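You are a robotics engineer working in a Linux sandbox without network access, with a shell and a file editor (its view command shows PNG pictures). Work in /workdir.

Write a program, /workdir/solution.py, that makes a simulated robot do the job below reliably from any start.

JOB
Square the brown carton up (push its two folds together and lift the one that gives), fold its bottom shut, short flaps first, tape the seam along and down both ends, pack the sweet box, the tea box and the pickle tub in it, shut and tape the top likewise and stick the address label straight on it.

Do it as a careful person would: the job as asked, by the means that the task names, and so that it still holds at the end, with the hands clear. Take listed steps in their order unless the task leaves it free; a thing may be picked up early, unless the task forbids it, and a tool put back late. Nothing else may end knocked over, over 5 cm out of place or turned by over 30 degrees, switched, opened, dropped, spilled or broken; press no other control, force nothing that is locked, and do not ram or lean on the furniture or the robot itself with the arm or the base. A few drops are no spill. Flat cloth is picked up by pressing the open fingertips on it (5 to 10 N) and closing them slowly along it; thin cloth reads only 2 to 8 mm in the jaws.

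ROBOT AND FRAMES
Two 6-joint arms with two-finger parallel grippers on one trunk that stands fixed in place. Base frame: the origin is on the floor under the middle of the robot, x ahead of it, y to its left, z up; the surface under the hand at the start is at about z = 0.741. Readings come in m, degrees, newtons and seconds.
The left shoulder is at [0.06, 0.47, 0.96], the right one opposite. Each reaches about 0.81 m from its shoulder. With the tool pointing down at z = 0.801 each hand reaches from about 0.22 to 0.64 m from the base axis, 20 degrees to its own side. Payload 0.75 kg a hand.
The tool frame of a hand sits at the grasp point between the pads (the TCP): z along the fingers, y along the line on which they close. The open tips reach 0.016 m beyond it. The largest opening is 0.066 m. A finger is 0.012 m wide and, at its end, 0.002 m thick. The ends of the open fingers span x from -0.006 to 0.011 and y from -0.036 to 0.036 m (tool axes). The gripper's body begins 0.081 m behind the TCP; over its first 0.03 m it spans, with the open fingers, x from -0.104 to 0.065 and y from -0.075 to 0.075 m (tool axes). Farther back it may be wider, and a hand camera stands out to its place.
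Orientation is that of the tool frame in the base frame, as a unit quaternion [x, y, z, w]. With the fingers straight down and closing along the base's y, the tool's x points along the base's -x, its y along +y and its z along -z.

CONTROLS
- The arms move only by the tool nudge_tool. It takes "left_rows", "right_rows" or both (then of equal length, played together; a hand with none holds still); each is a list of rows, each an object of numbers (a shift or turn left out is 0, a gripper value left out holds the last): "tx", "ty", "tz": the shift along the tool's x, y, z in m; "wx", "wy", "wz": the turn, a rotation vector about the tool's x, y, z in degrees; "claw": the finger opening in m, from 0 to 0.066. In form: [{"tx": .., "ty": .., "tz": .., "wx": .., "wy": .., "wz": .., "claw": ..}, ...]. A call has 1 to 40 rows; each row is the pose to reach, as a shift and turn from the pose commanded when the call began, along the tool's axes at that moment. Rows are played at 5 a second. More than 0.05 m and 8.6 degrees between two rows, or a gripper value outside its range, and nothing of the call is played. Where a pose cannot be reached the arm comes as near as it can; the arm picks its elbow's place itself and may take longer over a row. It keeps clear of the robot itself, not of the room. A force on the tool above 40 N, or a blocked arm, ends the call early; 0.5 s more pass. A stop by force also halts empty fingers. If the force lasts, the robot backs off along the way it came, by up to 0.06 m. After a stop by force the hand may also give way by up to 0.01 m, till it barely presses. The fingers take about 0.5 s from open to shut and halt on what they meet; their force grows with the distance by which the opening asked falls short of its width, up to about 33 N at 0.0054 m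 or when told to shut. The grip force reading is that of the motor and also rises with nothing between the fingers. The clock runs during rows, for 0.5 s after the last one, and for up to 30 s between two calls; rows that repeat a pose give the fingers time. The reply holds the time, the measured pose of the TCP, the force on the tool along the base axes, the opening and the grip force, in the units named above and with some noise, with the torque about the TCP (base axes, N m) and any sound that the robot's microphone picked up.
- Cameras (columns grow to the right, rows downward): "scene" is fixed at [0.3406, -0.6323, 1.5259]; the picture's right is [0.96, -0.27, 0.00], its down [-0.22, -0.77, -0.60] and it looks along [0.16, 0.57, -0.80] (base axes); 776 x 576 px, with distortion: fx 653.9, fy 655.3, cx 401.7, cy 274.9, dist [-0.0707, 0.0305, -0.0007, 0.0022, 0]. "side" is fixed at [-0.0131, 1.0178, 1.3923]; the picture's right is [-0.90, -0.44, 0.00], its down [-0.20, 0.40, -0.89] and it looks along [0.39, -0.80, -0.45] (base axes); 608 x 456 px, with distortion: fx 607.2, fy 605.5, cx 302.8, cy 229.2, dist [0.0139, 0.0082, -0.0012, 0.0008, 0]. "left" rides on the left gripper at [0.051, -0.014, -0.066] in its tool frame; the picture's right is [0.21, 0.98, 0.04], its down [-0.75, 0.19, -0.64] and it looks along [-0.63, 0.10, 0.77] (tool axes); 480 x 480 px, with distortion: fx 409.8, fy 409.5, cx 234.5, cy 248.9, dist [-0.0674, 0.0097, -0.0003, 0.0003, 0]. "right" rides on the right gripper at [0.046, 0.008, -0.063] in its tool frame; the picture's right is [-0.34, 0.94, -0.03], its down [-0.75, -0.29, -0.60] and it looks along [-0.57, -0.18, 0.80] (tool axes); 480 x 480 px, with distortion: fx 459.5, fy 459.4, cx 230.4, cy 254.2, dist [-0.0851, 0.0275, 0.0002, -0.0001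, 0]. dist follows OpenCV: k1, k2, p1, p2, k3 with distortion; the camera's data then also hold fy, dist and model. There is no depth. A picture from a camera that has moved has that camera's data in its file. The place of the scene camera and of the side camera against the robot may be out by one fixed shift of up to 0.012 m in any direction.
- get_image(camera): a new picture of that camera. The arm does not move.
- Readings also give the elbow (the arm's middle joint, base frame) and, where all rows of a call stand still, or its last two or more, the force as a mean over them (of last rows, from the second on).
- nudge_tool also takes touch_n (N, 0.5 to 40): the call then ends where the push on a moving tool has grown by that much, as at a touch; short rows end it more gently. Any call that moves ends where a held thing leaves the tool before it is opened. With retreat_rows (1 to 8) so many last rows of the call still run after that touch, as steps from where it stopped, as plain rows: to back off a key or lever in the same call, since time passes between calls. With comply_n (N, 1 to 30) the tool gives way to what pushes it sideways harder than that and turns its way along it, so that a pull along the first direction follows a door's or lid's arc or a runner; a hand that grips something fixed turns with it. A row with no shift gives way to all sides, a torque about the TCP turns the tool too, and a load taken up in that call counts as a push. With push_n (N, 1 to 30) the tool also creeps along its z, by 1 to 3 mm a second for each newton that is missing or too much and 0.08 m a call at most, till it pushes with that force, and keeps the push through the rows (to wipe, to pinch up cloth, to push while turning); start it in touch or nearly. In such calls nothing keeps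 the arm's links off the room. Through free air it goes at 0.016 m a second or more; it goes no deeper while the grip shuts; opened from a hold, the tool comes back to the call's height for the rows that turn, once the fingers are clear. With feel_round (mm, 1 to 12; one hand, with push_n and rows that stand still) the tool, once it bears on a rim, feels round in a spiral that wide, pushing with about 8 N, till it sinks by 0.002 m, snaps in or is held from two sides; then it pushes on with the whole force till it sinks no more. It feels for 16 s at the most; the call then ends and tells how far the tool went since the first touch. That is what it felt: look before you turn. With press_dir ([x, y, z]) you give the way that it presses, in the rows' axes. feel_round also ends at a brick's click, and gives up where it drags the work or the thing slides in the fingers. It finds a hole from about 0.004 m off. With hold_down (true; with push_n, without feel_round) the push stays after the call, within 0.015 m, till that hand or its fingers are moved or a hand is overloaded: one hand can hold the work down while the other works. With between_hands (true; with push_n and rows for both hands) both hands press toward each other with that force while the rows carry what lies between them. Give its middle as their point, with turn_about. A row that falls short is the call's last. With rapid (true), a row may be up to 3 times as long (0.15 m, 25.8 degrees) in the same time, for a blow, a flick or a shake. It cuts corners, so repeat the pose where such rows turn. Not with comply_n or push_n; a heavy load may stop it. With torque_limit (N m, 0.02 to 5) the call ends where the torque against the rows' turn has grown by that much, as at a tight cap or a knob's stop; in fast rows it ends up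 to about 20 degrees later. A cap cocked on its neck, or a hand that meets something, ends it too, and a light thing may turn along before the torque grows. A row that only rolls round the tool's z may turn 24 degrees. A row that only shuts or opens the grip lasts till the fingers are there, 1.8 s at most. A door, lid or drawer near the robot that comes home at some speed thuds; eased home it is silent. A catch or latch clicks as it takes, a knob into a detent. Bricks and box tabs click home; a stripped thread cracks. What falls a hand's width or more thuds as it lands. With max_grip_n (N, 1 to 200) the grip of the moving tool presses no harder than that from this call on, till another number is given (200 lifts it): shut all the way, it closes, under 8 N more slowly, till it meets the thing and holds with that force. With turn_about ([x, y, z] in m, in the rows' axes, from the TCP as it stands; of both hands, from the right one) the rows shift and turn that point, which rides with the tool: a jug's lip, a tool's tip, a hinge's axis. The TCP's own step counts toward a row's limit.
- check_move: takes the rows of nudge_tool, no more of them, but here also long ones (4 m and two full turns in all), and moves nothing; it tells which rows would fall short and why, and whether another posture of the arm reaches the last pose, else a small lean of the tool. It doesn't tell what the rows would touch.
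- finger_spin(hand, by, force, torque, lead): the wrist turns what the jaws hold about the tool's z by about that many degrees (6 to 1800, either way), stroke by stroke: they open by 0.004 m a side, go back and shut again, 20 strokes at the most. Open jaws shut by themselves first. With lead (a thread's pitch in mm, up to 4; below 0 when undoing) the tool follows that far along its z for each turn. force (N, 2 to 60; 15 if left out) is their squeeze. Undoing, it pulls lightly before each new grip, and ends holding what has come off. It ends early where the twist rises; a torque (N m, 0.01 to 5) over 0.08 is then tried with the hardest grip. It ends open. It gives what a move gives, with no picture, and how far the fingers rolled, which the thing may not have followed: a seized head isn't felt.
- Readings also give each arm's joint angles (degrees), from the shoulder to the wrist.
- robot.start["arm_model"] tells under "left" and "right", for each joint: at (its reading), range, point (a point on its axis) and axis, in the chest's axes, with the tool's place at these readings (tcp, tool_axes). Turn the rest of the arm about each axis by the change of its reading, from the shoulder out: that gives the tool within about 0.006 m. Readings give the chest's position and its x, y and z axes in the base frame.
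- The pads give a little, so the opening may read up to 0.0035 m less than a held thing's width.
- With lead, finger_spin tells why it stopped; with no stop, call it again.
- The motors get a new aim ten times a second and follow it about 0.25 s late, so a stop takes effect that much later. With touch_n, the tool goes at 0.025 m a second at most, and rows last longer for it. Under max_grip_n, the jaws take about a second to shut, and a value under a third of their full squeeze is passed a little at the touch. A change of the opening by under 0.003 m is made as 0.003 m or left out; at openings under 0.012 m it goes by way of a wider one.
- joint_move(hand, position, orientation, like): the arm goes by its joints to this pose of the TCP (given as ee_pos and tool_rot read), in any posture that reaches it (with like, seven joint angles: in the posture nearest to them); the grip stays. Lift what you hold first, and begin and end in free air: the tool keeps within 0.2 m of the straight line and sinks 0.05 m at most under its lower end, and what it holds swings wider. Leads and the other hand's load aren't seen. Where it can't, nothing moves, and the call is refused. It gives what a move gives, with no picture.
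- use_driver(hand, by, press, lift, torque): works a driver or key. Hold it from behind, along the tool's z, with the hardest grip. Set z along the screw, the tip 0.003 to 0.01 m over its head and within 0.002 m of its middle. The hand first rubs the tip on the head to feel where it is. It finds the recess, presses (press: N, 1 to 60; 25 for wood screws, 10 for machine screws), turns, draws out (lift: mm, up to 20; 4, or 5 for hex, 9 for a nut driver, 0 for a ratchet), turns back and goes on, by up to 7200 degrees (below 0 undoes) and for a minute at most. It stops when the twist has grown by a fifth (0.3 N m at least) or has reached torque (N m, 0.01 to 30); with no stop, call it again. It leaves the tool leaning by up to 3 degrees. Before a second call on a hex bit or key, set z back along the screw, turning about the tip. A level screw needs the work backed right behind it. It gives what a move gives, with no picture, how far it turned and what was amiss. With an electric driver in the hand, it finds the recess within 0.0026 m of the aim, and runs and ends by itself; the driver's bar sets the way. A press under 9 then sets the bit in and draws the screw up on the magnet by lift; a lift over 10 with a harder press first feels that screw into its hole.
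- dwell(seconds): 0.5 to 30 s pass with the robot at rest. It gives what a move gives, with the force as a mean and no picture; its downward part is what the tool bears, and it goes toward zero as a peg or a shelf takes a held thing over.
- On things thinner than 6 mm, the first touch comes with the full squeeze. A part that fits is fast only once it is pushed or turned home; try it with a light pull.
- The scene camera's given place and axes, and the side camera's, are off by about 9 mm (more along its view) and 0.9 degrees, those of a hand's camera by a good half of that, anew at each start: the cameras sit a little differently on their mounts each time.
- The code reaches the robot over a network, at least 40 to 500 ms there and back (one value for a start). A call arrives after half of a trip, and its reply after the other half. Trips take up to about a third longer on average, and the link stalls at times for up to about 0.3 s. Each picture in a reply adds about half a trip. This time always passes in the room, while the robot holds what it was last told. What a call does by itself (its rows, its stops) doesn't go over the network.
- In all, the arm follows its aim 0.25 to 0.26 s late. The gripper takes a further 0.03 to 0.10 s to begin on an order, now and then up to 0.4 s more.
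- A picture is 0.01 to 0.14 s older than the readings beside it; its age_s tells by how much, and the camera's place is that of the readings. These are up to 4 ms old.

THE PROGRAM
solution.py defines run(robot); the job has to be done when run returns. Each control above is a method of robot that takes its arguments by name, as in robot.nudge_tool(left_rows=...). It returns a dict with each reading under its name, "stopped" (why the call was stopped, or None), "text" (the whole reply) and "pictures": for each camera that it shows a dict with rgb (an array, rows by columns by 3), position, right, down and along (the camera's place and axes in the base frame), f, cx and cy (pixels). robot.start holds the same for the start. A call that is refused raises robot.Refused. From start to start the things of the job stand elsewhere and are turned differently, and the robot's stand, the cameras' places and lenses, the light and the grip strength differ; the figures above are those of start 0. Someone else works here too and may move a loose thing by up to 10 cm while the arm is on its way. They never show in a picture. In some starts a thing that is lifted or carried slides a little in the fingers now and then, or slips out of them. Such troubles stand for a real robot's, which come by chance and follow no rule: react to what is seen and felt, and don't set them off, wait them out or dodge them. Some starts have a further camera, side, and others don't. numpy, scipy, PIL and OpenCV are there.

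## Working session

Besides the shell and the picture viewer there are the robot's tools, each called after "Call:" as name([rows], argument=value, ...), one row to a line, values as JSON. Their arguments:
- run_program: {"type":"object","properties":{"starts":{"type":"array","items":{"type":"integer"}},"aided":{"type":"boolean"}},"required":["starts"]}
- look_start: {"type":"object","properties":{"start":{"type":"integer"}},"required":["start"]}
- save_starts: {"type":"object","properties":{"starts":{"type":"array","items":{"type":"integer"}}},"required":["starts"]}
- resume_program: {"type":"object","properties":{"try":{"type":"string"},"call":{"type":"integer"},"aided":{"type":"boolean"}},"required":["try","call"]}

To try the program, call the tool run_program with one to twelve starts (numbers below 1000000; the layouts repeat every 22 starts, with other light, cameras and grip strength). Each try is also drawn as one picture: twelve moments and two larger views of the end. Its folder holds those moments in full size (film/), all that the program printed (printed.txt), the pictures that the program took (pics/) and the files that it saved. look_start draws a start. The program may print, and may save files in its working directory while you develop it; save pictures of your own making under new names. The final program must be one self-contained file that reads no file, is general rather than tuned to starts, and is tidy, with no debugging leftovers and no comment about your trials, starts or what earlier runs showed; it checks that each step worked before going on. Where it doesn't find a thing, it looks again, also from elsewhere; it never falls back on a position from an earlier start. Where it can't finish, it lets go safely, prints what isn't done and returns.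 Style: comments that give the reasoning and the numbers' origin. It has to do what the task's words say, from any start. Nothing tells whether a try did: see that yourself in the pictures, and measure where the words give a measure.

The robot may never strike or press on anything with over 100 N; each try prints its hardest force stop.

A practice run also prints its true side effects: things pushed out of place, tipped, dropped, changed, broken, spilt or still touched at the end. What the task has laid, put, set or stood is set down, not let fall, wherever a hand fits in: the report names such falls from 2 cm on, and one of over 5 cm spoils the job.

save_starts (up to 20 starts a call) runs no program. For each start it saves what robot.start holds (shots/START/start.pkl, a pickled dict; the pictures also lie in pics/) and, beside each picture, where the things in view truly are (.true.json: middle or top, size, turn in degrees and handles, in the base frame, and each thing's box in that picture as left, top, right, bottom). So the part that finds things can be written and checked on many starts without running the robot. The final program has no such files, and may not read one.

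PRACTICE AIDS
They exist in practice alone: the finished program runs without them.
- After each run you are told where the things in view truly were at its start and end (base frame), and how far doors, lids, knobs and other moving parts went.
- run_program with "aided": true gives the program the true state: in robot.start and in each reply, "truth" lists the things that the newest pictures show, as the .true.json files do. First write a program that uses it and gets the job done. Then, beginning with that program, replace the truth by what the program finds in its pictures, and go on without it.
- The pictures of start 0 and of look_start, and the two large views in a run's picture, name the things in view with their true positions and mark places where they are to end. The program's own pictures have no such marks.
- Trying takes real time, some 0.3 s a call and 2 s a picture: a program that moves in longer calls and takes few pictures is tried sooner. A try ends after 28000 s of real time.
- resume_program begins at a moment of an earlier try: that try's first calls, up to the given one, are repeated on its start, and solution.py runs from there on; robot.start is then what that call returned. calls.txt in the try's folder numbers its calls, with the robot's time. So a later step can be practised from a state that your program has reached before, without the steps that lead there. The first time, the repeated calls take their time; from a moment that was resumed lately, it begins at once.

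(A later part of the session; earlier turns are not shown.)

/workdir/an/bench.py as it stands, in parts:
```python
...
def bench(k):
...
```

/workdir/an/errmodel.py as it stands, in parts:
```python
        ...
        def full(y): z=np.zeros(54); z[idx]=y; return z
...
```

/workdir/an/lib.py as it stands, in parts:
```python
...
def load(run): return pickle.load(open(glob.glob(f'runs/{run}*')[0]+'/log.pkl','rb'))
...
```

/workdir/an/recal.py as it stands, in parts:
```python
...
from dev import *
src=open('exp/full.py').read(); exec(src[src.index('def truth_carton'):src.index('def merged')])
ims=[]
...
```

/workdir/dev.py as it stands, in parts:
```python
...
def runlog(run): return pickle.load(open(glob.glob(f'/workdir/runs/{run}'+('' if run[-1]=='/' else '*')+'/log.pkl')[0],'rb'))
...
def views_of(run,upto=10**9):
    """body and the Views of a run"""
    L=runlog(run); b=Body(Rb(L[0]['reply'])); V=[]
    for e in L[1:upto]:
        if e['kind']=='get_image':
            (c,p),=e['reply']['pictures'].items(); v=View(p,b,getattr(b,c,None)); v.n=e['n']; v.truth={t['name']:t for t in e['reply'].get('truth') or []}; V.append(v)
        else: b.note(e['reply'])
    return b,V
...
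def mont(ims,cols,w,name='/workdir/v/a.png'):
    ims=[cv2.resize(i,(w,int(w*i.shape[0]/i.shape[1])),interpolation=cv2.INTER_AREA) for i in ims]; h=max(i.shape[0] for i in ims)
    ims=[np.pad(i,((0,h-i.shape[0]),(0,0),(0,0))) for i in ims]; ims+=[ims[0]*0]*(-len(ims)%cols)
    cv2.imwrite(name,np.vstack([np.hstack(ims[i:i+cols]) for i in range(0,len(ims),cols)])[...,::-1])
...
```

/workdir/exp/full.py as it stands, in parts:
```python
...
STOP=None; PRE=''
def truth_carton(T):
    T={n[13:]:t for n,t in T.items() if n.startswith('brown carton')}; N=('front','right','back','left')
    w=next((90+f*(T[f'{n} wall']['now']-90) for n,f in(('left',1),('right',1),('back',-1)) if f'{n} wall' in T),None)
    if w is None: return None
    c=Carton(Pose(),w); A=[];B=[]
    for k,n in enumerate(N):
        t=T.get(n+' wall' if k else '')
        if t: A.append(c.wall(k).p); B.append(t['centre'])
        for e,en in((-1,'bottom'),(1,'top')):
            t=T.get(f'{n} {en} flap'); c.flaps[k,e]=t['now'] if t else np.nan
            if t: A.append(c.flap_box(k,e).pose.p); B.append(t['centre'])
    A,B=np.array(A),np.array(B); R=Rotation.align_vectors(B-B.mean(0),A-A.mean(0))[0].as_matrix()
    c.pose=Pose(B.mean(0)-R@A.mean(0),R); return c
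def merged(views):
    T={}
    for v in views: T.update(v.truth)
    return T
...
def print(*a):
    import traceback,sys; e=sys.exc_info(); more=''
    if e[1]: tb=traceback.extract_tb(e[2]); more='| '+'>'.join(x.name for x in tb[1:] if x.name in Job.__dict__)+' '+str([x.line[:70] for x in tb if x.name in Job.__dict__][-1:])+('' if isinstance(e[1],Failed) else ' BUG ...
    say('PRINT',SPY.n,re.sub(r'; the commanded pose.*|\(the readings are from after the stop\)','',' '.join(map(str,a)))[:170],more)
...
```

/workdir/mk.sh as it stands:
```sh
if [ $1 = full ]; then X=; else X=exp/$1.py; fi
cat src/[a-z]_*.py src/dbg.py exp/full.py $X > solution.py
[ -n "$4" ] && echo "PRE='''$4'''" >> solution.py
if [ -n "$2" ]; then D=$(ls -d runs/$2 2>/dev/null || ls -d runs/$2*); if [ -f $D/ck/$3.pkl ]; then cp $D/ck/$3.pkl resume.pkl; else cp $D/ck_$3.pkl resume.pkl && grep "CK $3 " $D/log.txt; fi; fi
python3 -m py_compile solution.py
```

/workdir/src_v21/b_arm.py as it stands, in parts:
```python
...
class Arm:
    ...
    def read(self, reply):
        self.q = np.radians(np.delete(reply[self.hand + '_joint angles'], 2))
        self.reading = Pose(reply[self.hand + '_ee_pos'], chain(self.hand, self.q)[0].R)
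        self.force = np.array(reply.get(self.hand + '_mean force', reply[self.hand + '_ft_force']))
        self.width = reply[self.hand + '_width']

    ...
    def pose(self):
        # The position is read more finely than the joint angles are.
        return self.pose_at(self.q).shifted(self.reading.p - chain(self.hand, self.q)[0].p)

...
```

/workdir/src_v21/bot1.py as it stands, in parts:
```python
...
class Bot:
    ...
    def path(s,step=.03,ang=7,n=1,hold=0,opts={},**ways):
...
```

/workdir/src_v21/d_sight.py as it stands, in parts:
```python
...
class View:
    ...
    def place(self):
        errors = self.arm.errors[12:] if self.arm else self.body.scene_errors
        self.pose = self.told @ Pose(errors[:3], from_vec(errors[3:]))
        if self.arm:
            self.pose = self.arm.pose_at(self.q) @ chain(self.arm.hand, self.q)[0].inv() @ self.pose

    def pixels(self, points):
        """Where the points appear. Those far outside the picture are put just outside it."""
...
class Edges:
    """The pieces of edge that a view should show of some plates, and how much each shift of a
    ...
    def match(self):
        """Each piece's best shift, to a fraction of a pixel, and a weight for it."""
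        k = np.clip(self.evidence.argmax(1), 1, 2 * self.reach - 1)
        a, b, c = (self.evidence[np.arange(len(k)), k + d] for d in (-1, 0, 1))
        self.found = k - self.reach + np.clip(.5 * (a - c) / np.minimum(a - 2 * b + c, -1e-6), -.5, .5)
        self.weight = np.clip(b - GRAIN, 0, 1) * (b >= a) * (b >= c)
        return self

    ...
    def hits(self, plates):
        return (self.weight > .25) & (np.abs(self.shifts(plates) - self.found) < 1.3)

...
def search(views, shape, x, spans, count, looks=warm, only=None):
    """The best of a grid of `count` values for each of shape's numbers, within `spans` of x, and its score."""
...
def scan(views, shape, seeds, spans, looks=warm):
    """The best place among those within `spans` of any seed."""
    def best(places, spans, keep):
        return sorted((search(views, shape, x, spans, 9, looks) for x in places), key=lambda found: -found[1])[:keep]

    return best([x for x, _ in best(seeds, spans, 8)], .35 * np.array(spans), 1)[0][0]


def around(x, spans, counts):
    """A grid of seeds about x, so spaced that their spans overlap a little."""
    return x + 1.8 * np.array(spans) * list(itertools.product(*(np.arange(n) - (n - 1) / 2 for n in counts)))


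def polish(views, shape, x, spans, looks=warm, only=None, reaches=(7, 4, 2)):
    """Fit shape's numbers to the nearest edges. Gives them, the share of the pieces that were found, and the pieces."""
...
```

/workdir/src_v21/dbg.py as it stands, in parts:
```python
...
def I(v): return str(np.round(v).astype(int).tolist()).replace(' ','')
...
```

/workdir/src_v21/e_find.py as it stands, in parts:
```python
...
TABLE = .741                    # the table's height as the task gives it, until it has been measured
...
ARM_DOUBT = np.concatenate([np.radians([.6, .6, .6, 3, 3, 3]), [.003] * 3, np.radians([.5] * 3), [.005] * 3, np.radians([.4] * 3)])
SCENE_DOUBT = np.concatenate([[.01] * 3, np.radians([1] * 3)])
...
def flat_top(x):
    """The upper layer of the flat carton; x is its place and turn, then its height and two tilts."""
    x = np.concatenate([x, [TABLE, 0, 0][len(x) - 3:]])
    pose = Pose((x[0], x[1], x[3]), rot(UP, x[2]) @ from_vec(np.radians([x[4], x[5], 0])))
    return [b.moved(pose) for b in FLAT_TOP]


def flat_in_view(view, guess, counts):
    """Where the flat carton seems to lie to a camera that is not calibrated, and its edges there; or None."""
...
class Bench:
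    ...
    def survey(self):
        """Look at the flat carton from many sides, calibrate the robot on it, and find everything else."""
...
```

View /workdir/v/a.png

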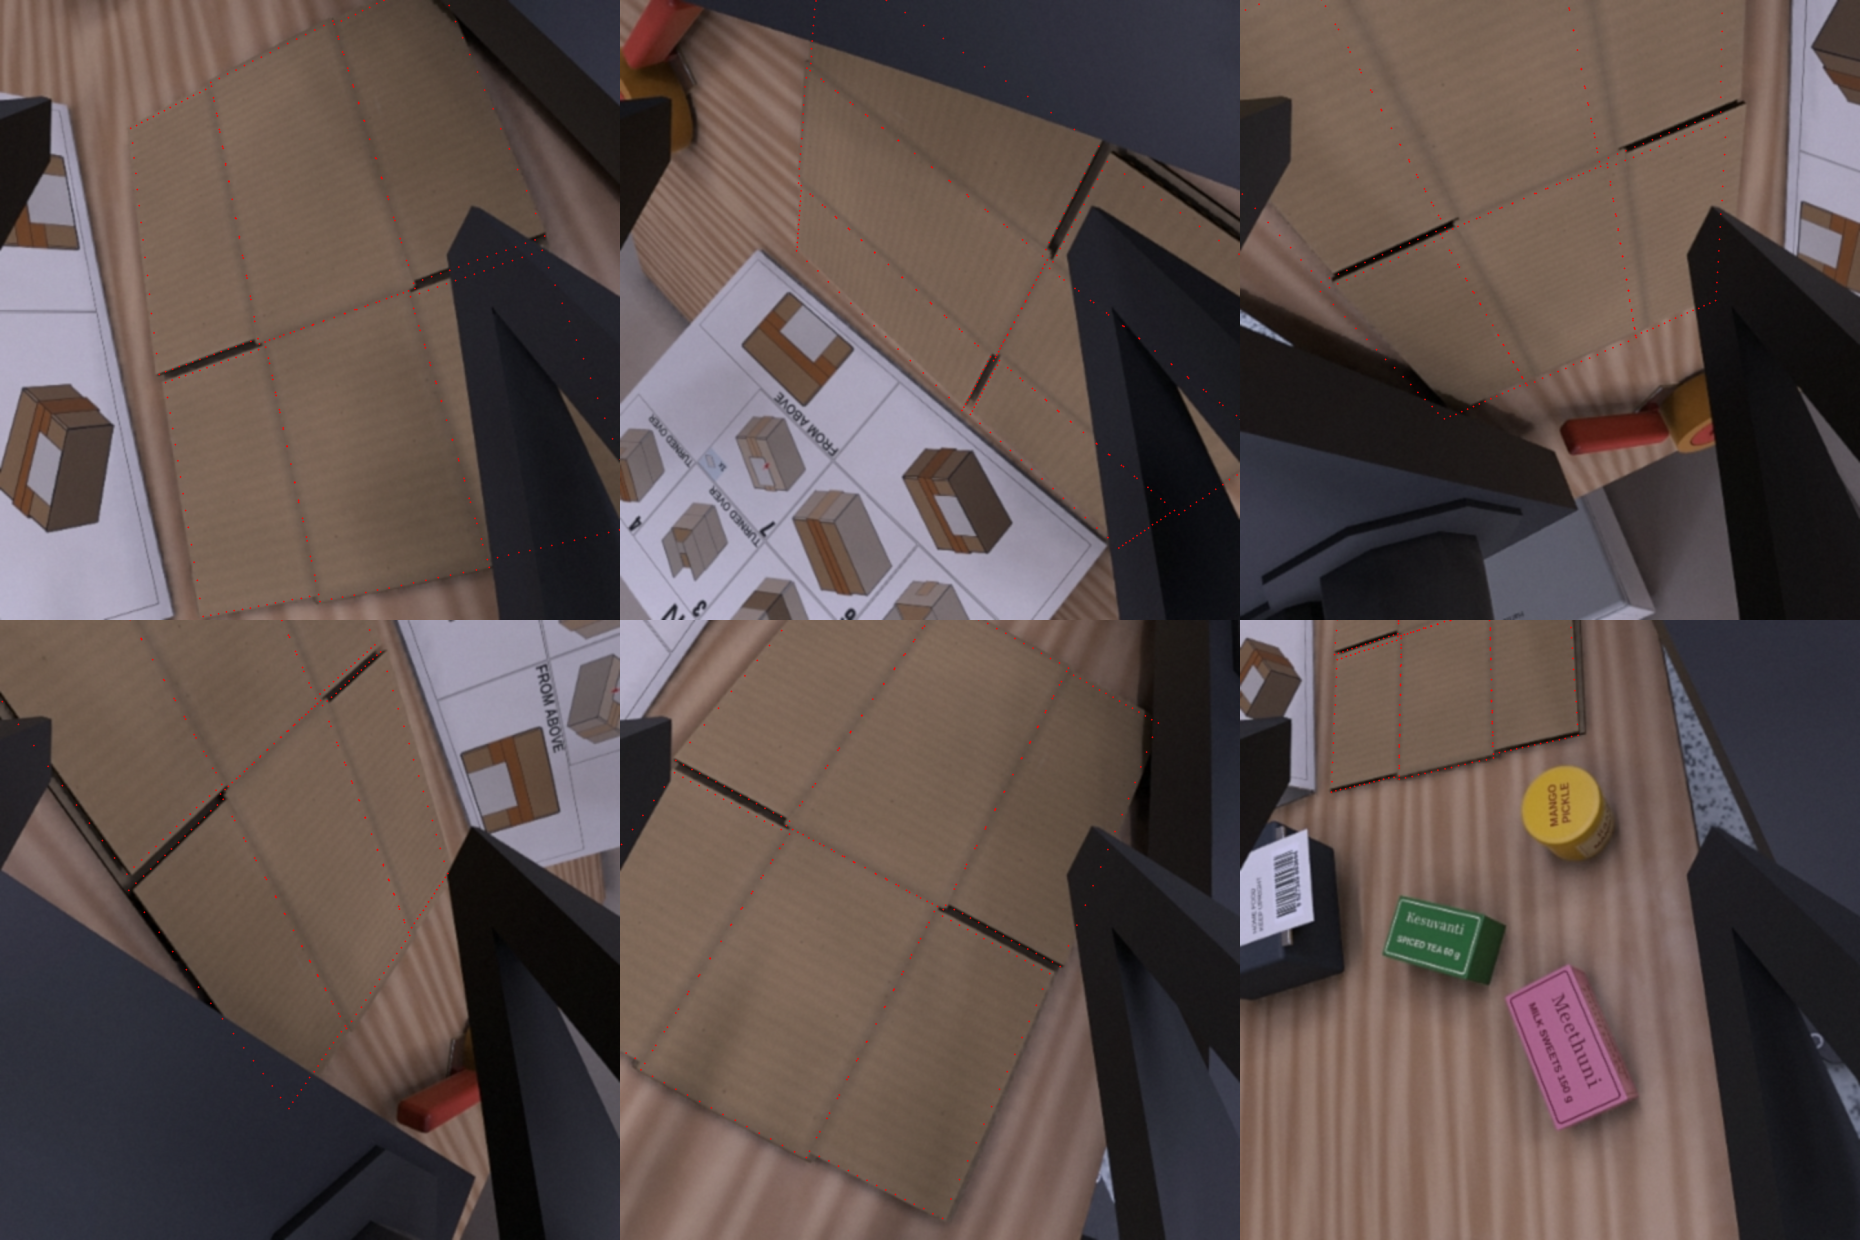

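```bash
cd /workdir; cmp solution.py final_v21.py
```

```text
(no output)
```

```bash
cd /workdir && sed -n 135,186p src/d_sight.py; cat > an/recal2.py <<'E'
import dev
from dev import *
src=open('exp/full.py').read(); exec(src[src.index('def truth_carton'):src.index('def merged')])
ims=[]
for run in [a for a in sys.argv[1:] if a[0]!='-']:
    body,V=views_of(run,90); V=V[:[k for k,v in enumerate(V) if not v.arm][4]+1]
    guess=flat_in_view(V[1],[.43,-.16,-90],(6,7,5))[0]; print(guess)
    for v in V:
        if v.arm is not body.left: continue
        spans=(.032,.032,8); x=[*scan([v],flat_top,around(guess,spans,(3,3,2)),spans),TABLE]
        x=search([v],flat_top,x,(.012,.012,2,.024),9)[0]
        x,share,edges=polish([v],flat_top,[*x,0,0],(.03,.03,6,.03,6,6),reaches=(12,8,5,3,2)); print(v.n,x*[1e3,1e3,1,1e3,1,1],round(share,2),len(edges[0].local))
        im=cv2.resize(v.rgb,None,fx=2,fy=2)
        for b in flat_top(x):
            pts=np.concatenate([b.pose@(np.linspace(p,q,15)*b.half) for p,q in(((-1,-1,1),(1,-1,1)),((1,-1,1),(1,1,1)),((1,1,1),(-1,1,1)),((-1,1,1),(-1,-1,1)))])
            for a,y in v.pixels(pts)*2+.5: cv2.circle(im,(int(a),int(y)),2,(255,0,0),-1)
        ims.append(im)
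mont(ims[1:],3,500)
E
./py an/recal2.py 103_start404/
```

```text
    def misses(self, plates):
        return (self.shifts(plates) - self.found) * self.weight

    def hits(self, plates):
        return (self.weight > .25) & (np.abs(self.shifts(plates) - self.found) < 1.3)

    def share(self, plates):
        return self.hits(plates).sum() / (len(self.found) + 8)


GRAIN = .6          # the evidence that a picture's grain gives by itself


def search(views, shape, x, spans, count, looks=warm, only=None):
    """The best of a grid of `count` values for each of shape's numbers, within `spans` of x, and its score."""
    x, spans = np.array(x, float), np.array(spans, float)
    steps = np.diag(spans)[spans > 0]
    grid = np.array(list(itertools.product(np.linspace(-1, 1, count), repeat=len(steps))), np.float32)
    scores = -1e-3 * (grid ** 2).sum(1)
    for view in views:
        edges = Edges(view, shape(x), 1, looks, only)
        if len(edges.index):
            slopes = np.array([edges.shifts(shape(x + .1 * step)) * 10 for step in steps], np.float32)
            edges = Edges(view, shape(x), int(min(np.abs(slopes).sum(0).max(), 110)) + 1, looks, only)
            slack = int(np.median(np.linalg.norm(slopes, axis=0)) / (count - 1) + 1.5)
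            evidence = np.maximum(cv2.dilate(edges.evidence, np.ones((1, 2 * slack + 1))), GRAIN) - GRAIN
            shifts = np.clip((grid @ slopes + edges.reach + .5).astype(int), 0, 2 * edges.reach)
            scores += np.minimum(evidence, 1.5)[np.arange(len(evidence)), shifts].sum(1)
    return x + grid[scores.argmax()] @ steps, float(scores.max())


def flap_score(views, plates, k):
    """How well the views bear out the angle of plate k, a flap. Its crease tells nothing of that, and a missing edge counts against it."""
    edges = [Edges(view, plates, 3 if view.arm else 1, only=[k]) for view in views]
    evidence = np.concatenate([e.evidence.max(1)[e.local[:, :2, 1].max(1) > .001 - plates[k].half[1]] for e in edges])
    return (np.clip(evidence - GRAIN, 0, 1.5) - .3).sum()


def scan(views, shape, seeds, spans, looks=warm):
    """The best place among those within `spans` of any seed."""
    def best(places, spans, keep):
        return sorted((search(views, shape, x, spans, 9, looks) for x in places), key=lambda found: -found[1])[:keep]

    return best([x for x, _ in best(seeds, spans, 8)], .35 * np.array(spans), 1)[0][0]


def around(x, spans, counts):
    """A grid of seeds about x, so spaced that their spans overlap a little."""
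    return x + 1.8 * np.array(spans) * list(itertools.product(*(np.arange(n) - (n - 1) / 2 for n in counts)))


def polish(views, shape, x, spans, looks=warm, only=None, reaches=(7, 4, 2)):
[   0.34   -0.26 -105.39]
5 [ 283.34 -314.99 -112.59  741.      0.      0.  ] 0.0 0
42 [ 334.55 -238.93 -105.35  733.61   -2.88    0.28] 0.66 39
45 [ 376.97 -238.58 -102.46  691.59   -1.29   -2.1 ] 0.52 34
48 [ 333.6  -214.87  -98.86  743.08   -1.09    3.25] 0.36 34
51 [ 360.6  -214.57 -100.71  720.69   -2.55    0.33] 0.52 40
55 [ 372.18 -257.36 -100.95  749.11   -1.02   -3.23] 0.63 35
58 [ 399.12 -254.85 -101.41  755.76   -2.74   -4.16] 0.54 27
```

View /workdir/v/a.png

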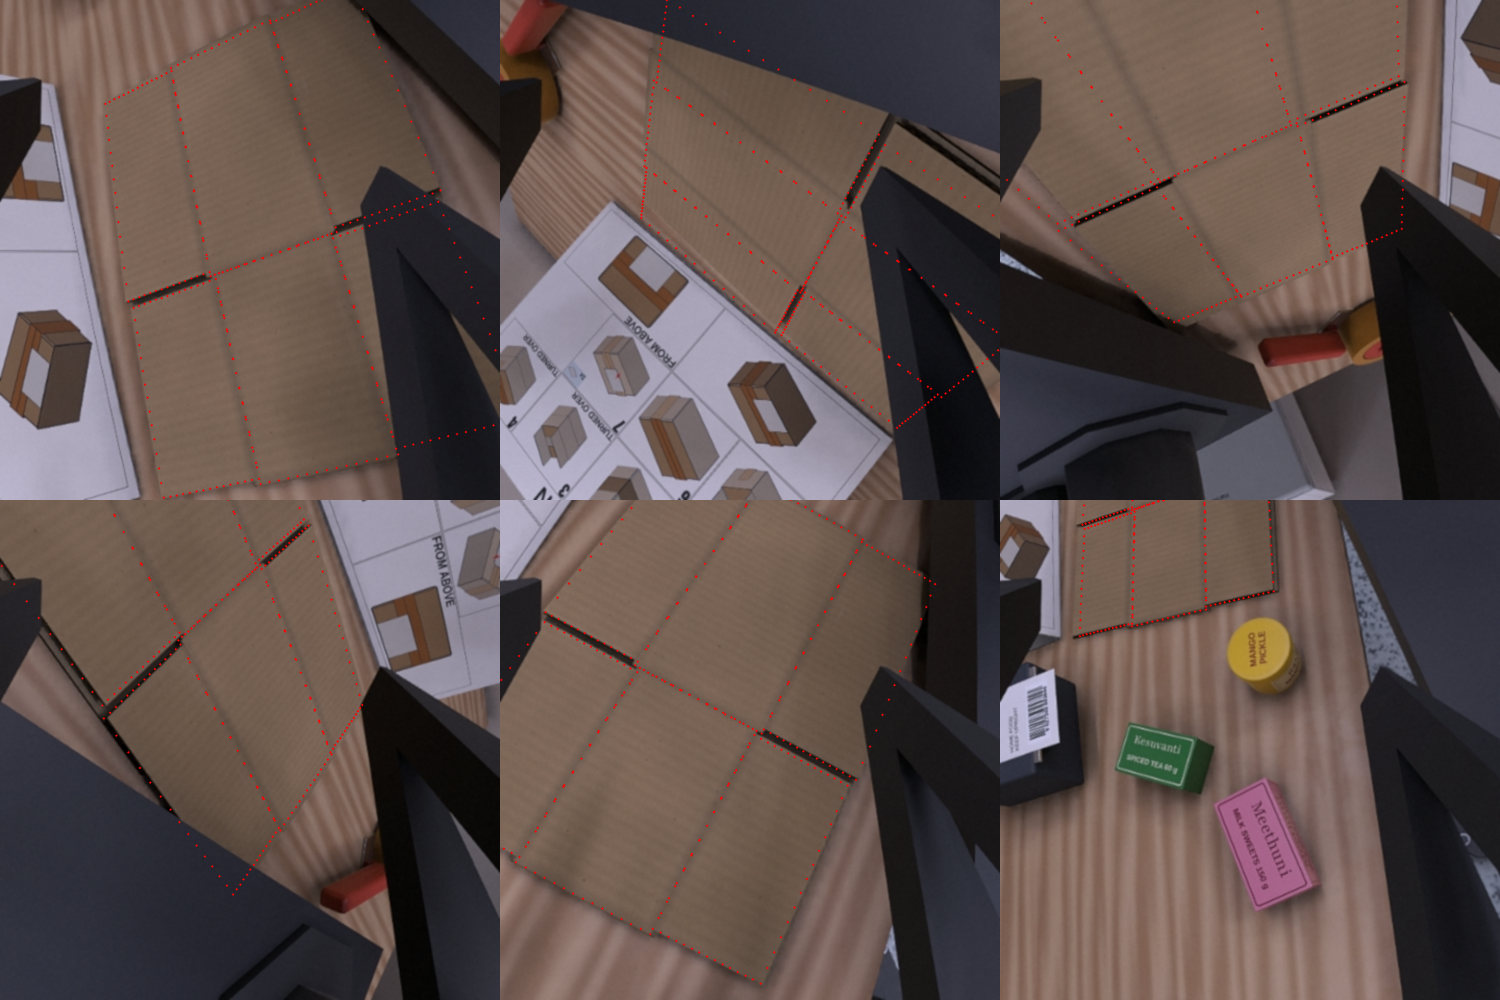

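```bash
cd /workdir && ls -la runs/*/log.pkl | awk '{print $NF, int($5/1e6)}' | tr '\n' ' '; sed -n 1,19p dev.py; cat runs/100_start404/pics/0*left.json | head -c 1200; ls runs/100_start404/pics | head -60 | tr '\n' ' '; sed -n 1,40p an/f404b.py
```

```text
runs/096_start317/log.pkl 23 runs/103_start306/log.pkl 59 runs/103_start316/log.pkl 72 runs/103_start338/log.pkl 66 runs/103_start360/log.pkl 75 runs/103_start382/log.pkl 80 runs/103_start402/log.pkl 47 runs/103_start404/log.pkl 142 runs/103_start409/log.pkl 49 """from dev import * : loads the sources into this namespace (offline analysis)"""
import sys,glob,os
_src=''.join(open(f).read() for f in sorted(glob.glob('/workdir/src/[a-z]_*.py'))+['/workdir/src/dbg.py'])
_cwd=os.getcwd(); os.makedirs('/tmp/mock',exist_ok=True); os.chdir('/tmp/mock'); exec(compile(_src,'src','exec')); os.chdir(_cwd)
def ck(run,n):
    g=glob.glob(f'/workdir/runs/{run}'+('' if run[-1]=='/' else '*')+f'/ck/{n}.pkl'); assert n>0
    return unp(g[0]) if g else ck(run,n-1)
def runlog(run): return pickle.load(open(glob.glob(f'/workdir/runs/{run}'+('' if run[-1]=='/' else '*')+'/log.pkl')[0],'rb'))
say=print
import json
def truth(n):
    T={}
    for f in glob.glob(f'/workdir/shots/{n}/pics/*.true.json'):
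        for t in json.load(open(f))['things']: T[t['name']]=t
    return T
def shot(n): return pickle.load(open(f'/workdir/shots/{n}/start.pkl','rb'))
LAY=pickle.load(open('/workdir/an/lay.pkl','rb'))
class Rb:
    def __init__(s,start): s.start=start
{"position": [0.2402, -0.0171, 1.0134], "right": [-0.2771, 0.96, 0.0402], "down": [0.7463, 0.1887, 0.6383], "along": [0.6052, 0.2068, -0.7688], "f": 468.9, "cx": 244.3, "cy": 242.9, "fy": 470.2, "dist": [-0.1028, 0.0403, 0.0021, 0.001, 0], "model": "radial", "age_s": 0.042}{"position": [0.3031, 0.3548, 1.224], "right": [-0.3175, 0.9309, -0.1808], "down": [0.8897, 0.3584, 0.283], "along": [0.3283, -0.0711, -0.9419], "f": 468.9, "cx": 244.3, "cy": 242.9, "fy": 470.2, "dist": [-0.1028, 0.0403, 0.0021, 0.001, 0], "model": "radial", "age_s": 0.052}{"position": [0.2889, -0.1429, 1.0705], "right": [-0.8318, 0.4545, -0.319], "down": [0.5415, 0.7909, -0.285], "along": [0.1228, -0.4098, -0.9039], "f": 468.9, "cx": 244.3, "cy": 242.9, "fy": 470.2, "dist": [-0.1028, 0.0403, 0.0021, 0.001, 0], "model": "radial", "age_s": 0.051}{"position": [0.1099, -0.1413, 0.9929], "right": [-0.0954, 0.7628, -0.6396], "down": [0.7659, 0.4666, 0.4423], "along": [0.6358, -0.4476, -0.6288], "f": 468.9, "cx": 244.3, "cy": 242.9, "fy": 470.2, "dist": [-0.1028, 0.0403, 0.0021, 0.001, 0], "model": "radial", "age_s": 0.035}{"position": [0.3819, -0.0355, 0.9751], "right": [0.8788, -0.3965, 0.2656], "down": [-0.4292, -0000_left.json 000_left.png 000_right.json 000_right.png 000_scene.json 000_scene.png 000_side.json 000_side.png 001_scene.json 001_scene.png 002_scene.json 002_scene.png 006_left.json 006_left.png 009_right.json 009_right.png 010_scene.json 010_scene.png 015_right.json 015_right.png 021_right.json 021_right.png 026_right.json 026_right.png 031_right.json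 031_right.png 036_right.json 036_right.png 041_right.json 041_right.png 045_right.json 045_right.png 046_scene.json 046_scene.png 051_left.json 051_left.png 054_left.json 054_left.png 058_left.json 058_left.png 062_left.json 062_left.png 067_left.json 067_left.png 071_left.json 071_left.png 072_scene.json 072_scene.png 077_left.json 077_left.png 081_left.json 081_left.png 084_left.json 084_left.png 088_right.json 088_right.png 089_scene.json 089_scene.png 105_right.json 105_right.png import sys; sys.path.insert(0,'an')
from f404 import *
c=true([.312,-.032,.868],[.453,-.094,.868],78.6)
v=view('runs/102_start404/pics/336_scene'); fitcam(v,c); P=v.pose
B=Bench(b)
for f in ('100_start404/pics/317_scene','100_start404/pics/329_scene','100_start404/pics/333_scene','100_start404/pics/344_scene'):
    w=view('runs/'+f); w.pose=P; B.enter_carton(c); e=B.track([w],.03,(60,100)); print(f,I((e.middle-c.middle)*1e3),round(azimuth(e.pose.R[:,0]),1),round(e.corner,1))
```

```bash
cd /workdir && cat > an/keepsurvey.py <<'E'
from dev import *
os.makedirs('surv',exist_ok=True)
for f in glob.glob('runs/*/log.pkl'):
    run=f.split('/')[1]
    if not os.path.exists(f'surv/{run}.pkl'):
        L=runlog(run+'/'); sc=[i for i,e in enumerate(L) if e['kind']=='get_image' and e['kw']['camera']=='scene']
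        if len(sc)>4 and L[0]['reply']['time']==0: pickle.dump(L[:sc[4]+1],open(f'surv/{run}.pkl','wb'))
E
./py an/keepsurvey.py; ls -la surv; cat > an/cal3.py <<'E'
import dev
from dev import *
dev.runlog=lambda r:pickle.load(open(f'surv/{r}.pkl','rb'))
for f in sorted(glob.glob(f'surv/{sys.argv[2]}.pkl'))[int(sys.argv[1])::2]:
    run=f[5:-4]; body,V=views_of(run); guess=flat_in_view(V[1],[.43,-.16,-90],(6,7,5))[0]
    sc=[k for k,v in enumerate(V) if not v.arm]
    views=V[sc[2]+1:sc[3]-1]+V[sc[3]+1:sc[4]-1]+[V[k] for k in (0,*sc[2:])]
    sightings = [s for view in views if view.arm and (s := flat_in_view(view, guess, (3, 3, 2)))]
    first = np.append(np.median([x for x, _ in sightings], axis=0), TABLE); n=len(sightings)
    sightings += [s for view in views if not view.arm and (s := flat_in_view(view, first[:3], (1, 1, 1)))]
    doubt = np.concatenate([ARM_DOUBT, ARM_DOUBT, SCENE_DOUBT, [.1, .1, 20, .01]])
    def shape(z):
        body.left.errors, body.right.errors, body.scene_errors, change = np.split(z * doubt, [18, 36, 42])
        for view in views: view.place()
        return flat_top(first + change)
    def misses(z,edges):
        plates = shape(z)
        return np.concatenate([e.misses(plates) for e in edges] + [1.5 * z])
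    def fit(edges,stages):
        z = np.zeros(len(doubt))
        for scale, reach, loss in stages:
            z = np.clip(least_squares(misses, z, loss=loss, f_scale=scale, max_nfev=6,args=(edges,)).x, -4, 4)
            if reach:
                plates = shape(z); edges = [Edges(view, plates, reach).match() for view in views]
        return sum(e.hits(plates).sum() for e in edges),z,[e.share(plates) for e in edges]
    S='soft_l1'; OLD=((20,0,S),(3,0,S),(1,6,S),(1,3,S),(.7,2,S)); NEW=((20,0,S),(3,0,S),(2,12,'cauchy'),(2,8,'cauchy'),(1,6,S),(1,3,S),(.7,2,S))
    def show(tag,r,t): print(' ',tag,f'{time.time()-t:.0f}s',r[0],I(np.array(r[2])*100),'L',I(np.degrees((r[1]*doubt)[[0,1,2,3,4,5,9,10,11]])*10),'R',I(np.degrees((r[1]*doubt)[18:][[0,1,2,3,4,5,9,10,11]])*10),flush=True)
    kept=[e for _,e in sightings]; print(run,n,len(views)-4)
    t=time.time(); best=old=fit(kept,OLD); show('old',best,t)
    t=time.time(); r=fit(kept,NEW)
    if abs(r[0]-old[0])>4: show('new',r,t)
    t=time.time()
    for d in kept[:n]:
        rest=[e for e in kept if e is not d]; r=fit(rest,OLD)
        if r[0]>best[0]+4: best,kept=r,rest
    if best is not old: show('loo',best,t)
E
(./py an/cal3.py 0 '*' > /tmp/c0.txt 2>&1 &) ; timeout 560 ./py an/cal3.py 1 '*' > /tmp/c1.txt 2>&1; sleep 25; cat /tmp/c0.txt /tmp/c1.txt
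```

```text
total 166064
drwxr-xr-x  2 agent agent     4096 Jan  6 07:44 .
drwxr-xr-x 24 agent agent     4096 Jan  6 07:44 ..
-rw-r--r--  1 agent agent 20900429 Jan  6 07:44 103_start306.pkl
-rw-r--r--  1 agent agent 20900939 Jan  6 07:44 103_start316.pkl
-rw-r--r--  1 agent agent 21616439 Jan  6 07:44 103_start338.pkl
-rw-r--r--  1 agent agent 21624053 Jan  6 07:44 103_start360.pkl
-rw-r--r--  1 agent agent 21611006 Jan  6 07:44 103_start382.pkl
-rw-r--r--  1 agent agent 20876578 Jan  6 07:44 103_start402.pkl
-rw-r--r--  1 agent agent 20910908 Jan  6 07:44 103_start404.pkl
-rw-r--r--  1 agent agent 21582192 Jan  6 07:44 103_start409.pkl
103_start306 7 11
  old 10s 496 [50,82,8,70,26,65,73,76,78,80,78,84,80,83,85] L [2,1,5,-18,4,28,0,3,-1] R [-5,-2,4,47,3,-3,4,1,-3]
  new 9s 569 [82,78,75,73,57,77,75,77,78,81,73,84,80,83,85] L [1,1,5,-18,4,28,1,3,-1] R [-9,1,2,42,-1,-7,4,-2,-3]
103_start338 11 12
  old 7s 627 [77,75,75,84,73,83,80,76,77,64,71,71,87,87,87,87] L [10,-1,-3,-20,-30,-33,-3,7,-3] R [-3,3,-6,-5,19,-2,3,0,-2]
  loo 115s 632 [77,72,75,84,73,83,80,76,77,64,71,71,87,87,87,87] L [10,0,-3,-20,-30,-33,-3,6,-3] R [-3,3,-7,-5,19,-2,3,0,-2]
103_start382 11 12
  old 13s 631 [73,79,78,79,76,81,81,73,50,60,75,59,86,87,88,88] L [9,-1,-3,-21,-30,-28,-3,6,-3] R [-4,5,-8,-5,18,-3,2,-1,-2]
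103_start404 10 11
  old 4s 500 [83,81,82,76,68,84,72,37,15,61,56,88,81,83,83] L [11,1,-8,-22,-34,-16,8,1,-3] R [1,4,-7,-6,19,1,2,-1,1]
  new 13s 509 [84,81,79,76,69,84,65,46,32,63,50,88,82,83,83] L [11,-1,-5,-20,-31,-19,1,4,-3] R [1,4,-7,-6,19,1,2,-1,1]
  loo 103s 525 [83,80,81,76,68,84,63,63,49,71,50,88,82,83,83] L [10,-1,-2,-20,-30,-24,-2,2,-3] R [-1,4,-7,-6,19,1,2,-1,-1]
103_start316 10 11
  old 13s 532 [77,77,75,81,79,80,74,78,62,68,62,78,80,78,78] L [11,-1,-3,-20,-30,-16,-2,3,-3] R [-2,5,-7,-5,19,-4,2,0,-1]
103_start360 11 12
  old 6s 609 [72,72,74,75,68,83,77,73,61,67,71,67,86,87,87,88] L [10,-1,-3,-20,-30,-25,-2,5,-3] R [-2,4,-7,-5,19,-9,1,-1,-2]
103_start402 10 11
  old 7s 567 [55,83,72,59,72,73,75,86,66,75,73,87,74,85,85] L [-3,2,-12,41,-4,10,-2,7,2] R [9,9,1,-70,16,-26,-4,-5,3]
103_start409 10 12
  old 8s 614 [78,78,74,67,80,61,75,74,84,64,79,71,89,71,87,88] L [6,7,-3,-37,6,10,1,-1,-3] R [-3,-1,-5,8,16,8,5,7,-2]
```

```bash
cd /workdir && grep -n "^def run" -A32 src/dbg.py; cat > exp/surv.py <<'E'
def calibrate(*a): return 0,0
def main(job):
    job.bench.find_things=lambda *a:None
    job.bench.survey()
E
rm -f resume.pkl; sh mk.sh surv; df -h . | tail -1
```

```text
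66:def run(robot):
67-    global JOB
68-    t0=time.time(); JOB=job=begin(robot,MAKE)
69-    try: main(job)
70-    except Exception:
71-        import traceback,sys; e=sys.exc_info(); tb=traceback.extract_tb(e[2]); say('EXC',SPY.n,repr(e[1]),'>'.join(x.name for x in tb[2:]),'|',[x.line[:150] for x in tb if x.name in Job.__dict__][-1:],'' if isinstance(e[1],Failed) else tb[-1].line)
72-    finally:
73-        pickle.dump(SPY.log,open('log.pkl','wb')); say('real',round(time.time()-t0))
74-MAKE=Body
75-def true_carton(b,look=True):
76-    if look: b.robot.get_image(camera='scene')
77-    T={n[13:]:t for n,t in SPY.now.items() if n.startswith('brown carton')}; N=('front','right','back','left')
78-    c=Carton(Pose(),SPY.wall()); A=[];B=[]
79-    for k,n in enumerate(N):
80-        t=T.get(n+' wall' if k else '')
81-        if t: A.append(c.wall(k).p); B.append(t['centre'])
82-        for e,en in((-1,'bottom'),(1,'top')):
83-            t=T.get(f'{n} {en} flap'); c.flaps[k,e]=SPY.T.get(f'brown carton {n} {en} flap',{'now':0})['now']
84-            if t: A.append(c.flap_box(k,e).pose.p); B.append(t['centre'])
85-    A,B=np.array(A),np.array(B); R=Rotation.align_vectors(B-B.mean(0),A-A.mean(0))[0].as_matrix()
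86-    c.pose=Pose(B.mean(0)-R@A.mean(0),R); err=abs(c.pose@A-B).max()
87-    if err>.002: say('model err',err)
88-    b.things['carton']=c.boxes(); b.c=c
89-    return c
90-class Unp(pickle.Unpickler):
91-    def find_class(s,m,n): return globals()[n] if m in('<run_path>','__main__','builtins') and n in globals() else super().find_class(m,n)
92-def unp(f): return Unp(open(f,'rb')).load()
93-_begin=Body.begin
94-def begin_why(self,m,*a,**k):
95-    try: return _begin(self,m,*a,**k)
96-    except NoRoom as e:
97-        import sys
98-        if not QUIET and sys._getframe(1).f_code.co_name!='look': say('WHY',e); why(self,m,k.get('alone'))
/dev/vda        252G   20G   62G  25% /
```

Call:
run_program(starts=[204,304,305,500,501,502,503,504,505,506,507,514], aided=true)

```text
start 204: the program ran to its end; ended at 4 s after 3 calls; force stops 0; side effects: none; picture: runs/104_start204/film.png
truly, at the start (base frame, m): brown carton middle [0.528, -0.147, 0.746], turned -73.0 degrees; sweet box middle [0.396, 0.002, 0.763], turned 3.0 degrees; brown carton inside top [0.485, -0.16, 0.823], turned -73.0 degrees; tea box middle [0.412, 0.262, 0.765], turned -173.0 degrees; pickle tub middle [0.303, 0.136, 0.767], turned -161.0 degrees; address label middle [0.582, 0.144, 0.82], turned -110.0 degrees; brown carton left bottom flap middle [0.438, -0.143, 0.753], turned to 0.0 degrees (shut 90.0, open 0.0); brown carton front bottom flap middle [0.443, -0.173, 0.746], turned to 0.0 degrees (shut 90.0, open 0.0); brown carton left wall middle [0.519, -0.118, 0.753], turned to 2.0 degrees (shut 90.0, open 0.0); brown carton back bottom flap middle [0.486, -0.316, 0.755], turned to 0.0 degrees (shut 90.0, open 0.0); brown carton right bottom flap middle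 [0.499, -0.344, 0.749], turned to -0.0 degrees (shut 90.0, open 0.0); brown carton left top flap middle [0.6, -0.093, 0.753], turned to 0.0 degrees (shut 90.0, open 0.0); brown carton back wall middle [0.571, -0.29, 0.755], turned to 178.0 degrees (shut 90.0, open 0.0); brown carton front top flap middle [0.613, -0.121, 0.746], turned to 0.0 degrees (shut 90.0, open 0.0); brown carton right wall middle [0.58, -0.319, 0.749], turned to 2.0 degrees (shut 90.0, open 0.0); brown carton back top flap middle [0.656, -0.264, 0.755], turned to 0.0 degrees (shut 90.0, open 0.0)
truly, at the end (base frame, m): brown carton middle [0.528, -0.147, 0.746], turned -73.0 degrees; sweet box middle [0.396, 0.002, 0.763], turned 3.0 degrees; brown carton inside top [0.485, -0.16, 0.823], turned -73.0 degrees; tea box middle [0.412, 0.262, 0.765], turned -173.0 degrees; pickle tub middle [0.303, 0.136, 0.767], turned -161.0 degrees; address label middle [0.582, 0.144, 0.82], turned -110.0 degrees; brown carton left bottom flap middle [0.438, -0.143, 0.753], turned to 0.0 degrees (shut 90.0, open 0.0); brown carton front bottom flap middle [0.443, -0.173, 0.746], turned to 0.0 degrees (shut 90.0, open 0.0); brown carton left wall middle [0.519, -0.118, 0.753], turned to 2.0 degrees (shut 90.0, open 0.0); brown carton back bottom flap middle [0.486, -0.316, 0.755], turned to 0.0 degrees (shut 90.0, open 0.0); brown carton right bottom flap middle [0.499, -0.344, 0.749], turned to -0.0 degrees (shut 90.0, open 0.0); brown carton left top flap middle [0.6, -0.093, 0.753], turned to 0.0 degrees (shut 90.0, open 0.0); brown carton back wall middle [0.571, -0.29, 0.755], turned to 178.0 degrees (shut 90.0, open 0.0); brown carton front top flap middle [0.613, -0.121, 0.746], turned to 0.0 degrees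 (shut 90.0, open 0.0); roti cloth middle [0.409, 0.44, 0.763], its own corners [[0.406, 0.484, 0.745], [0.443, 0.425, 0.745], [0.359, 0.362, 0.747], [0.361, 0.479, 0.775]], 17% lying open; brown carton right wall middle [0.58, -0.319, 0.749], turned to 2.0 degrees (shut 90.0, open 0.0)
truly, parts that move: brown carton left bottom flap turns from 90 (shut) to 0 (open) degrees: 0 at the start, 0 to 0 on the way, 0 at the end; brown carton front bottom flap turns from 90 (shut) to 0 (open) degrees: 0 at the start, 0 to 0 on the way, 0 at the end; brown carton left wall turns from 90 (shut) to 0 (open) degrees: 2 at the start, 2 to 2 on the way, 2 at the end; brown carton back bottom flap turns from 90 (shut) to 0 (open) degrees: 0 at the start, 0 to 0 on the way, 0 at the end; brown carton right bottom flap turns from 90 (shut) to 0 (open) degrees: -0 at the start, -0 to -0 on the way, -0 at the end; brown carton left top flap turns from 90 (shut) to 0 (open) degrees: 0 at the start, 0 to 0 on the way, 0 at the end; brown carton back wall turns from 90 (shut) to 0 (open) degrees: 178 at the start, 178 to 178 on the way, 178 at the end; brown carton front top flap turns from 90 (shut) to 0 (open) degrees: 0 at the start, 0 to 0 on the way, 0 at the end

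start 304: the program ran to its end; ended at 3 s after 3 calls; force stops 0; side effects: none; picture: runs/104_start304/film.png
truly, at the start (base frame, m): brown carton middle [0.46, -0.062, 0.735], turned -84.0 degrees; sweet box middle [0.465, 0.119, 0.751], turned 128.0 degrees; brown carton inside top [0.416, -0.067, 0.812], turned -84.0 degrees; tea box middle [0.392, 0.31, 0.753], turned -70.0 degrees; pickle tub middle [0.324, 0.171, 0.755], turned -152.0 degrees; address label middle [0.587, 0.162, 0.809], turned -79.0 degrees; brown carton left bottom flap middle [0.372, -0.041, 0.742], turned to 0.0 degrees (shut 90.0, open 0.0); brown carton front bottom flap middle [0.372, -0.071, 0.735], turned to 0.0 degrees (shut 90.0, open 0.0); brown carton left wall middle [0.457, -0.032, 0.742], turned to 2.0 degrees (shut 90.0, open 0.0); brown carton back bottom flap middle [0.387, -0.22, 0.744], turned to 0.0 degrees (shut 90.0, open 0.0); brown carton back wall middle [0.475, -0.211, 0.744], turned to 178.0 degrees (shut 90.0, open 0.0); brown carton left top flap middle [0.541, -0.024, 0.742], turned to 0.0 degrees (shut 90.0, open 0.0); brown carton right bottom flap middle [0.394, -0.25, 0.738], turned to -0.0 degrees (shut 90.0, open 0.0); brown carton front top flap middle [0.548, -0.053, 0.735], turned to 0.0 degrees (shut 90.0, open 0.0); brown carton back top flap middle [0.563, -0.202, 0.744], turned to 0.0 degrees (shut 90.0, open 0.0); label feeder middle [0.612, 0.167, 0.771], turned -79.0 degrees
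truly, at the end (base frame, m): brown carton middle [0.46, -0.062, 0.735], turned -84.0 degrees; sweet box middle [0.465, 0.119, 0.751], turned 128.0 degrees; brown carton inside top [0.416, -0.067, 0.812], turned -84.0 degrees; tea box middle [0.392, 0.31, 0.753], turned -70.0 degrees; pickle tub middle [0.324, 0.171, 0.755], turned -152.0 degrees; address label middle [0.587, 0.162, 0.809], turned -79.0 degrees; brown carton left bottom flap middle [0.372, -0.041, 0.742], turned to 0.0 degrees (shut 90.0, open 0.0); brown carton front bottom flap middle [0.372, -0.071, 0.735], turned to 0.0 degrees (shut 90.0, open 0.0); brown carton left wall middle [0.457, -0.032, 0.742], turned to 2.0 degrees (shut 90.0, open 0.0); brown carton back bottom flap middle [0.387, -0.22, 0.744], turned to 0.0 degrees (shut 90.0, open 0.0); brown carton back wall middle [0.475, -0.211, 0.744], turned to 178.0 degrees (shut 90.0, open 0.0); brown carton left top flap middle [0.541, -0.024, 0.742], turned to 0.0 degrees (shut 90.0, open 0.0); brown carton right bottom flap middle [0.394, -0.25, 0.738], turned to -0.0 degrees (shut 90.0, open 0.0); brown carton front top flap middle [0.548, -0.053, 0.735], turned to 0.0 degrees (shut 90.0, open 0.0); brown carton back top flap middle [0.563, -0.202, 0.744], turned to 0.0 degrees (shut 90.0, open 0.0); red tape gun middle [0.444, -0.412, 0.762], turned 59.0 degrees
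truly, parts that move: brown carton left bottom flap turns from 90 (shut) to 0 (open) degrees: 0 at the start, 0 to 0 on the way, 0 at the end; brown carton front bottom flap turns from 90 (shut) to 0 (open) degrees: 0 at the start, 0 to 0 on the way, 0 at the end; brown carton left wall turns from 90 (shut) to 0 (open) degrees: 2 at the start, 2 to 2 on the way, 2 at the end; brown carton back bottom flap turns from 90 (shut) to 0 (open) degrees: 0 at the start, 0 to 0 on the way, 0 at the end; brown carton back wall turns from 90 (shut) to 0 (open) degrees: 178 at the start, 178 to 178 on the way, 178 at the end; brown carton left top flap turns from 90 (shut) to 0 (open) degrees: 0 at the start, 0 to 0 on the way, 0 at the end; brown carton right bottom flap turns from 90 (shut) to 0 (open) degrees: -0 at the start, -0 to -0 on the way, -0 at the end; brown carton front top flap turns from 90 (shut) to 0 (open) degrees: 0 at the start, 0 to 0 on the way, 0 at the end

start 305: the program ran to its end; ended at 3 s after 3 calls; force stops 0; side effects: none; picture: runs/104_start305/film.png
truly, at the start (base frame, m): brown carton middle [0.456, -0.063, 0.734], turned -60.0 degrees; sweet box middle [0.429, 0.203, 0.752], turned 83.0 degrees; brown carton inside top [0.417, -0.085, 0.811], turned -60.0 degrees; tea box middle [0.333, 0.299, 0.754], turned 93.0 degrees; pickle tub middle [0.31, 0.132, 0.755], turned -151.0 degrees; address label middle [0.572, 0.173, 0.808], turned -80.0 degrees; brown carton left bottom flap middle [0.367, -0.079, 0.741], turned to 0.0 degrees (shut 90.0, open 0.0); brown carton front bottom flap middle [0.379, -0.107, 0.734], turned to 0.0 degrees (shut 90.0, open 0.0); brown carton left wall middle [0.44, -0.037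, 0.741], turned to 2.0 degrees (shut 90.0, open 0.0); brown carton back bottom flap middle [0.453, -0.237, 0.743], turned to 0.0 degrees (shut 90.0, open 0.0); brown carton right bottom flap middle [0.472, -0.261, 0.737], turned to -0.0 degrees (shut 90.0, open 0.0); brown carton back wall middle [0.53, -0.193, 0.743], turned to 178.0 degrees (shut 90.0, open 0.0); brown carton left top flap middle [0.514, 0.006, 0.741], turned to 0.0 degrees (shut 90.0, open 0.0); brown carton right wall middle [0.546, -0.219, 0.737], turned to 2.0 degrees (shut 90.0, open 0.0); label feeder middle [0.598, 0.177, 0.77], turned -80.0 degrees; brown carton front top flap middle [0.532, -0.018, 0.734], turned to 0.0 degrees (shut 90.0, open 0.0)
truly, at the end (base frame, m): brown carton middle [0.456, -0.063, 0.734], turned -60.0 degrees; sweet box middle [0.429, 0.203, 0.752], turned 83.0 degrees; brown carton inside top [0.417, -0.085, 0.811], turned -60.0 degrees; tea box middle [0.333, 0.299, 0.754], turned 93.0 degrees; pickle tub middle [0.31, 0.132, 0.755], turned -151.0 degrees; address label middle [0.572, 0.173, 0.808], turned -80.0 degrees; brown carton left bottom flap middle [0.367, -0.079, 0.741], turned to 0.0 degrees (shut 90.0, open 0.0); brown carton front bottom flap middle [0.379, -0.107, 0.734], turned to 0.0 degrees (shut 90.0, open 0.0); brown carton left wall middle [0.44, -0.037, 0.741], turned to 2.0 degrees (shut 90.0, open 0.0); brown carton back bottom flap middle [0.453, -0.237, 0.743], turned to 0.0 degrees (shut 90.0, open 0.0); brown carton right bottom flap middle [0.472, -0.261, 0.737], turned to -0.0 degrees (shut 90.0, open 0.0); brown carton back wall middle [0.53, -0.193, 0.743], turned to 178.0 degrees (shut 90.0, open 0.0); brown carton left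 top flap middle [0.514, 0.006, 0.741], turned to 0.0 degrees (shut 90.0, open 0.0); brown carton right wall middle [0.546, -0.219, 0.737], turned to 2.0 degrees (shut 90.0, open 0.0); brown carton front top flap middle [0.532, -0.018, 0.734], turned to 0.0 degrees (shut 90.0, open 0.0); brown carton back top flap middle [0.607, -0.148, 0.743], turned to 0.0 degrees (shut 90.0, open 0.0)
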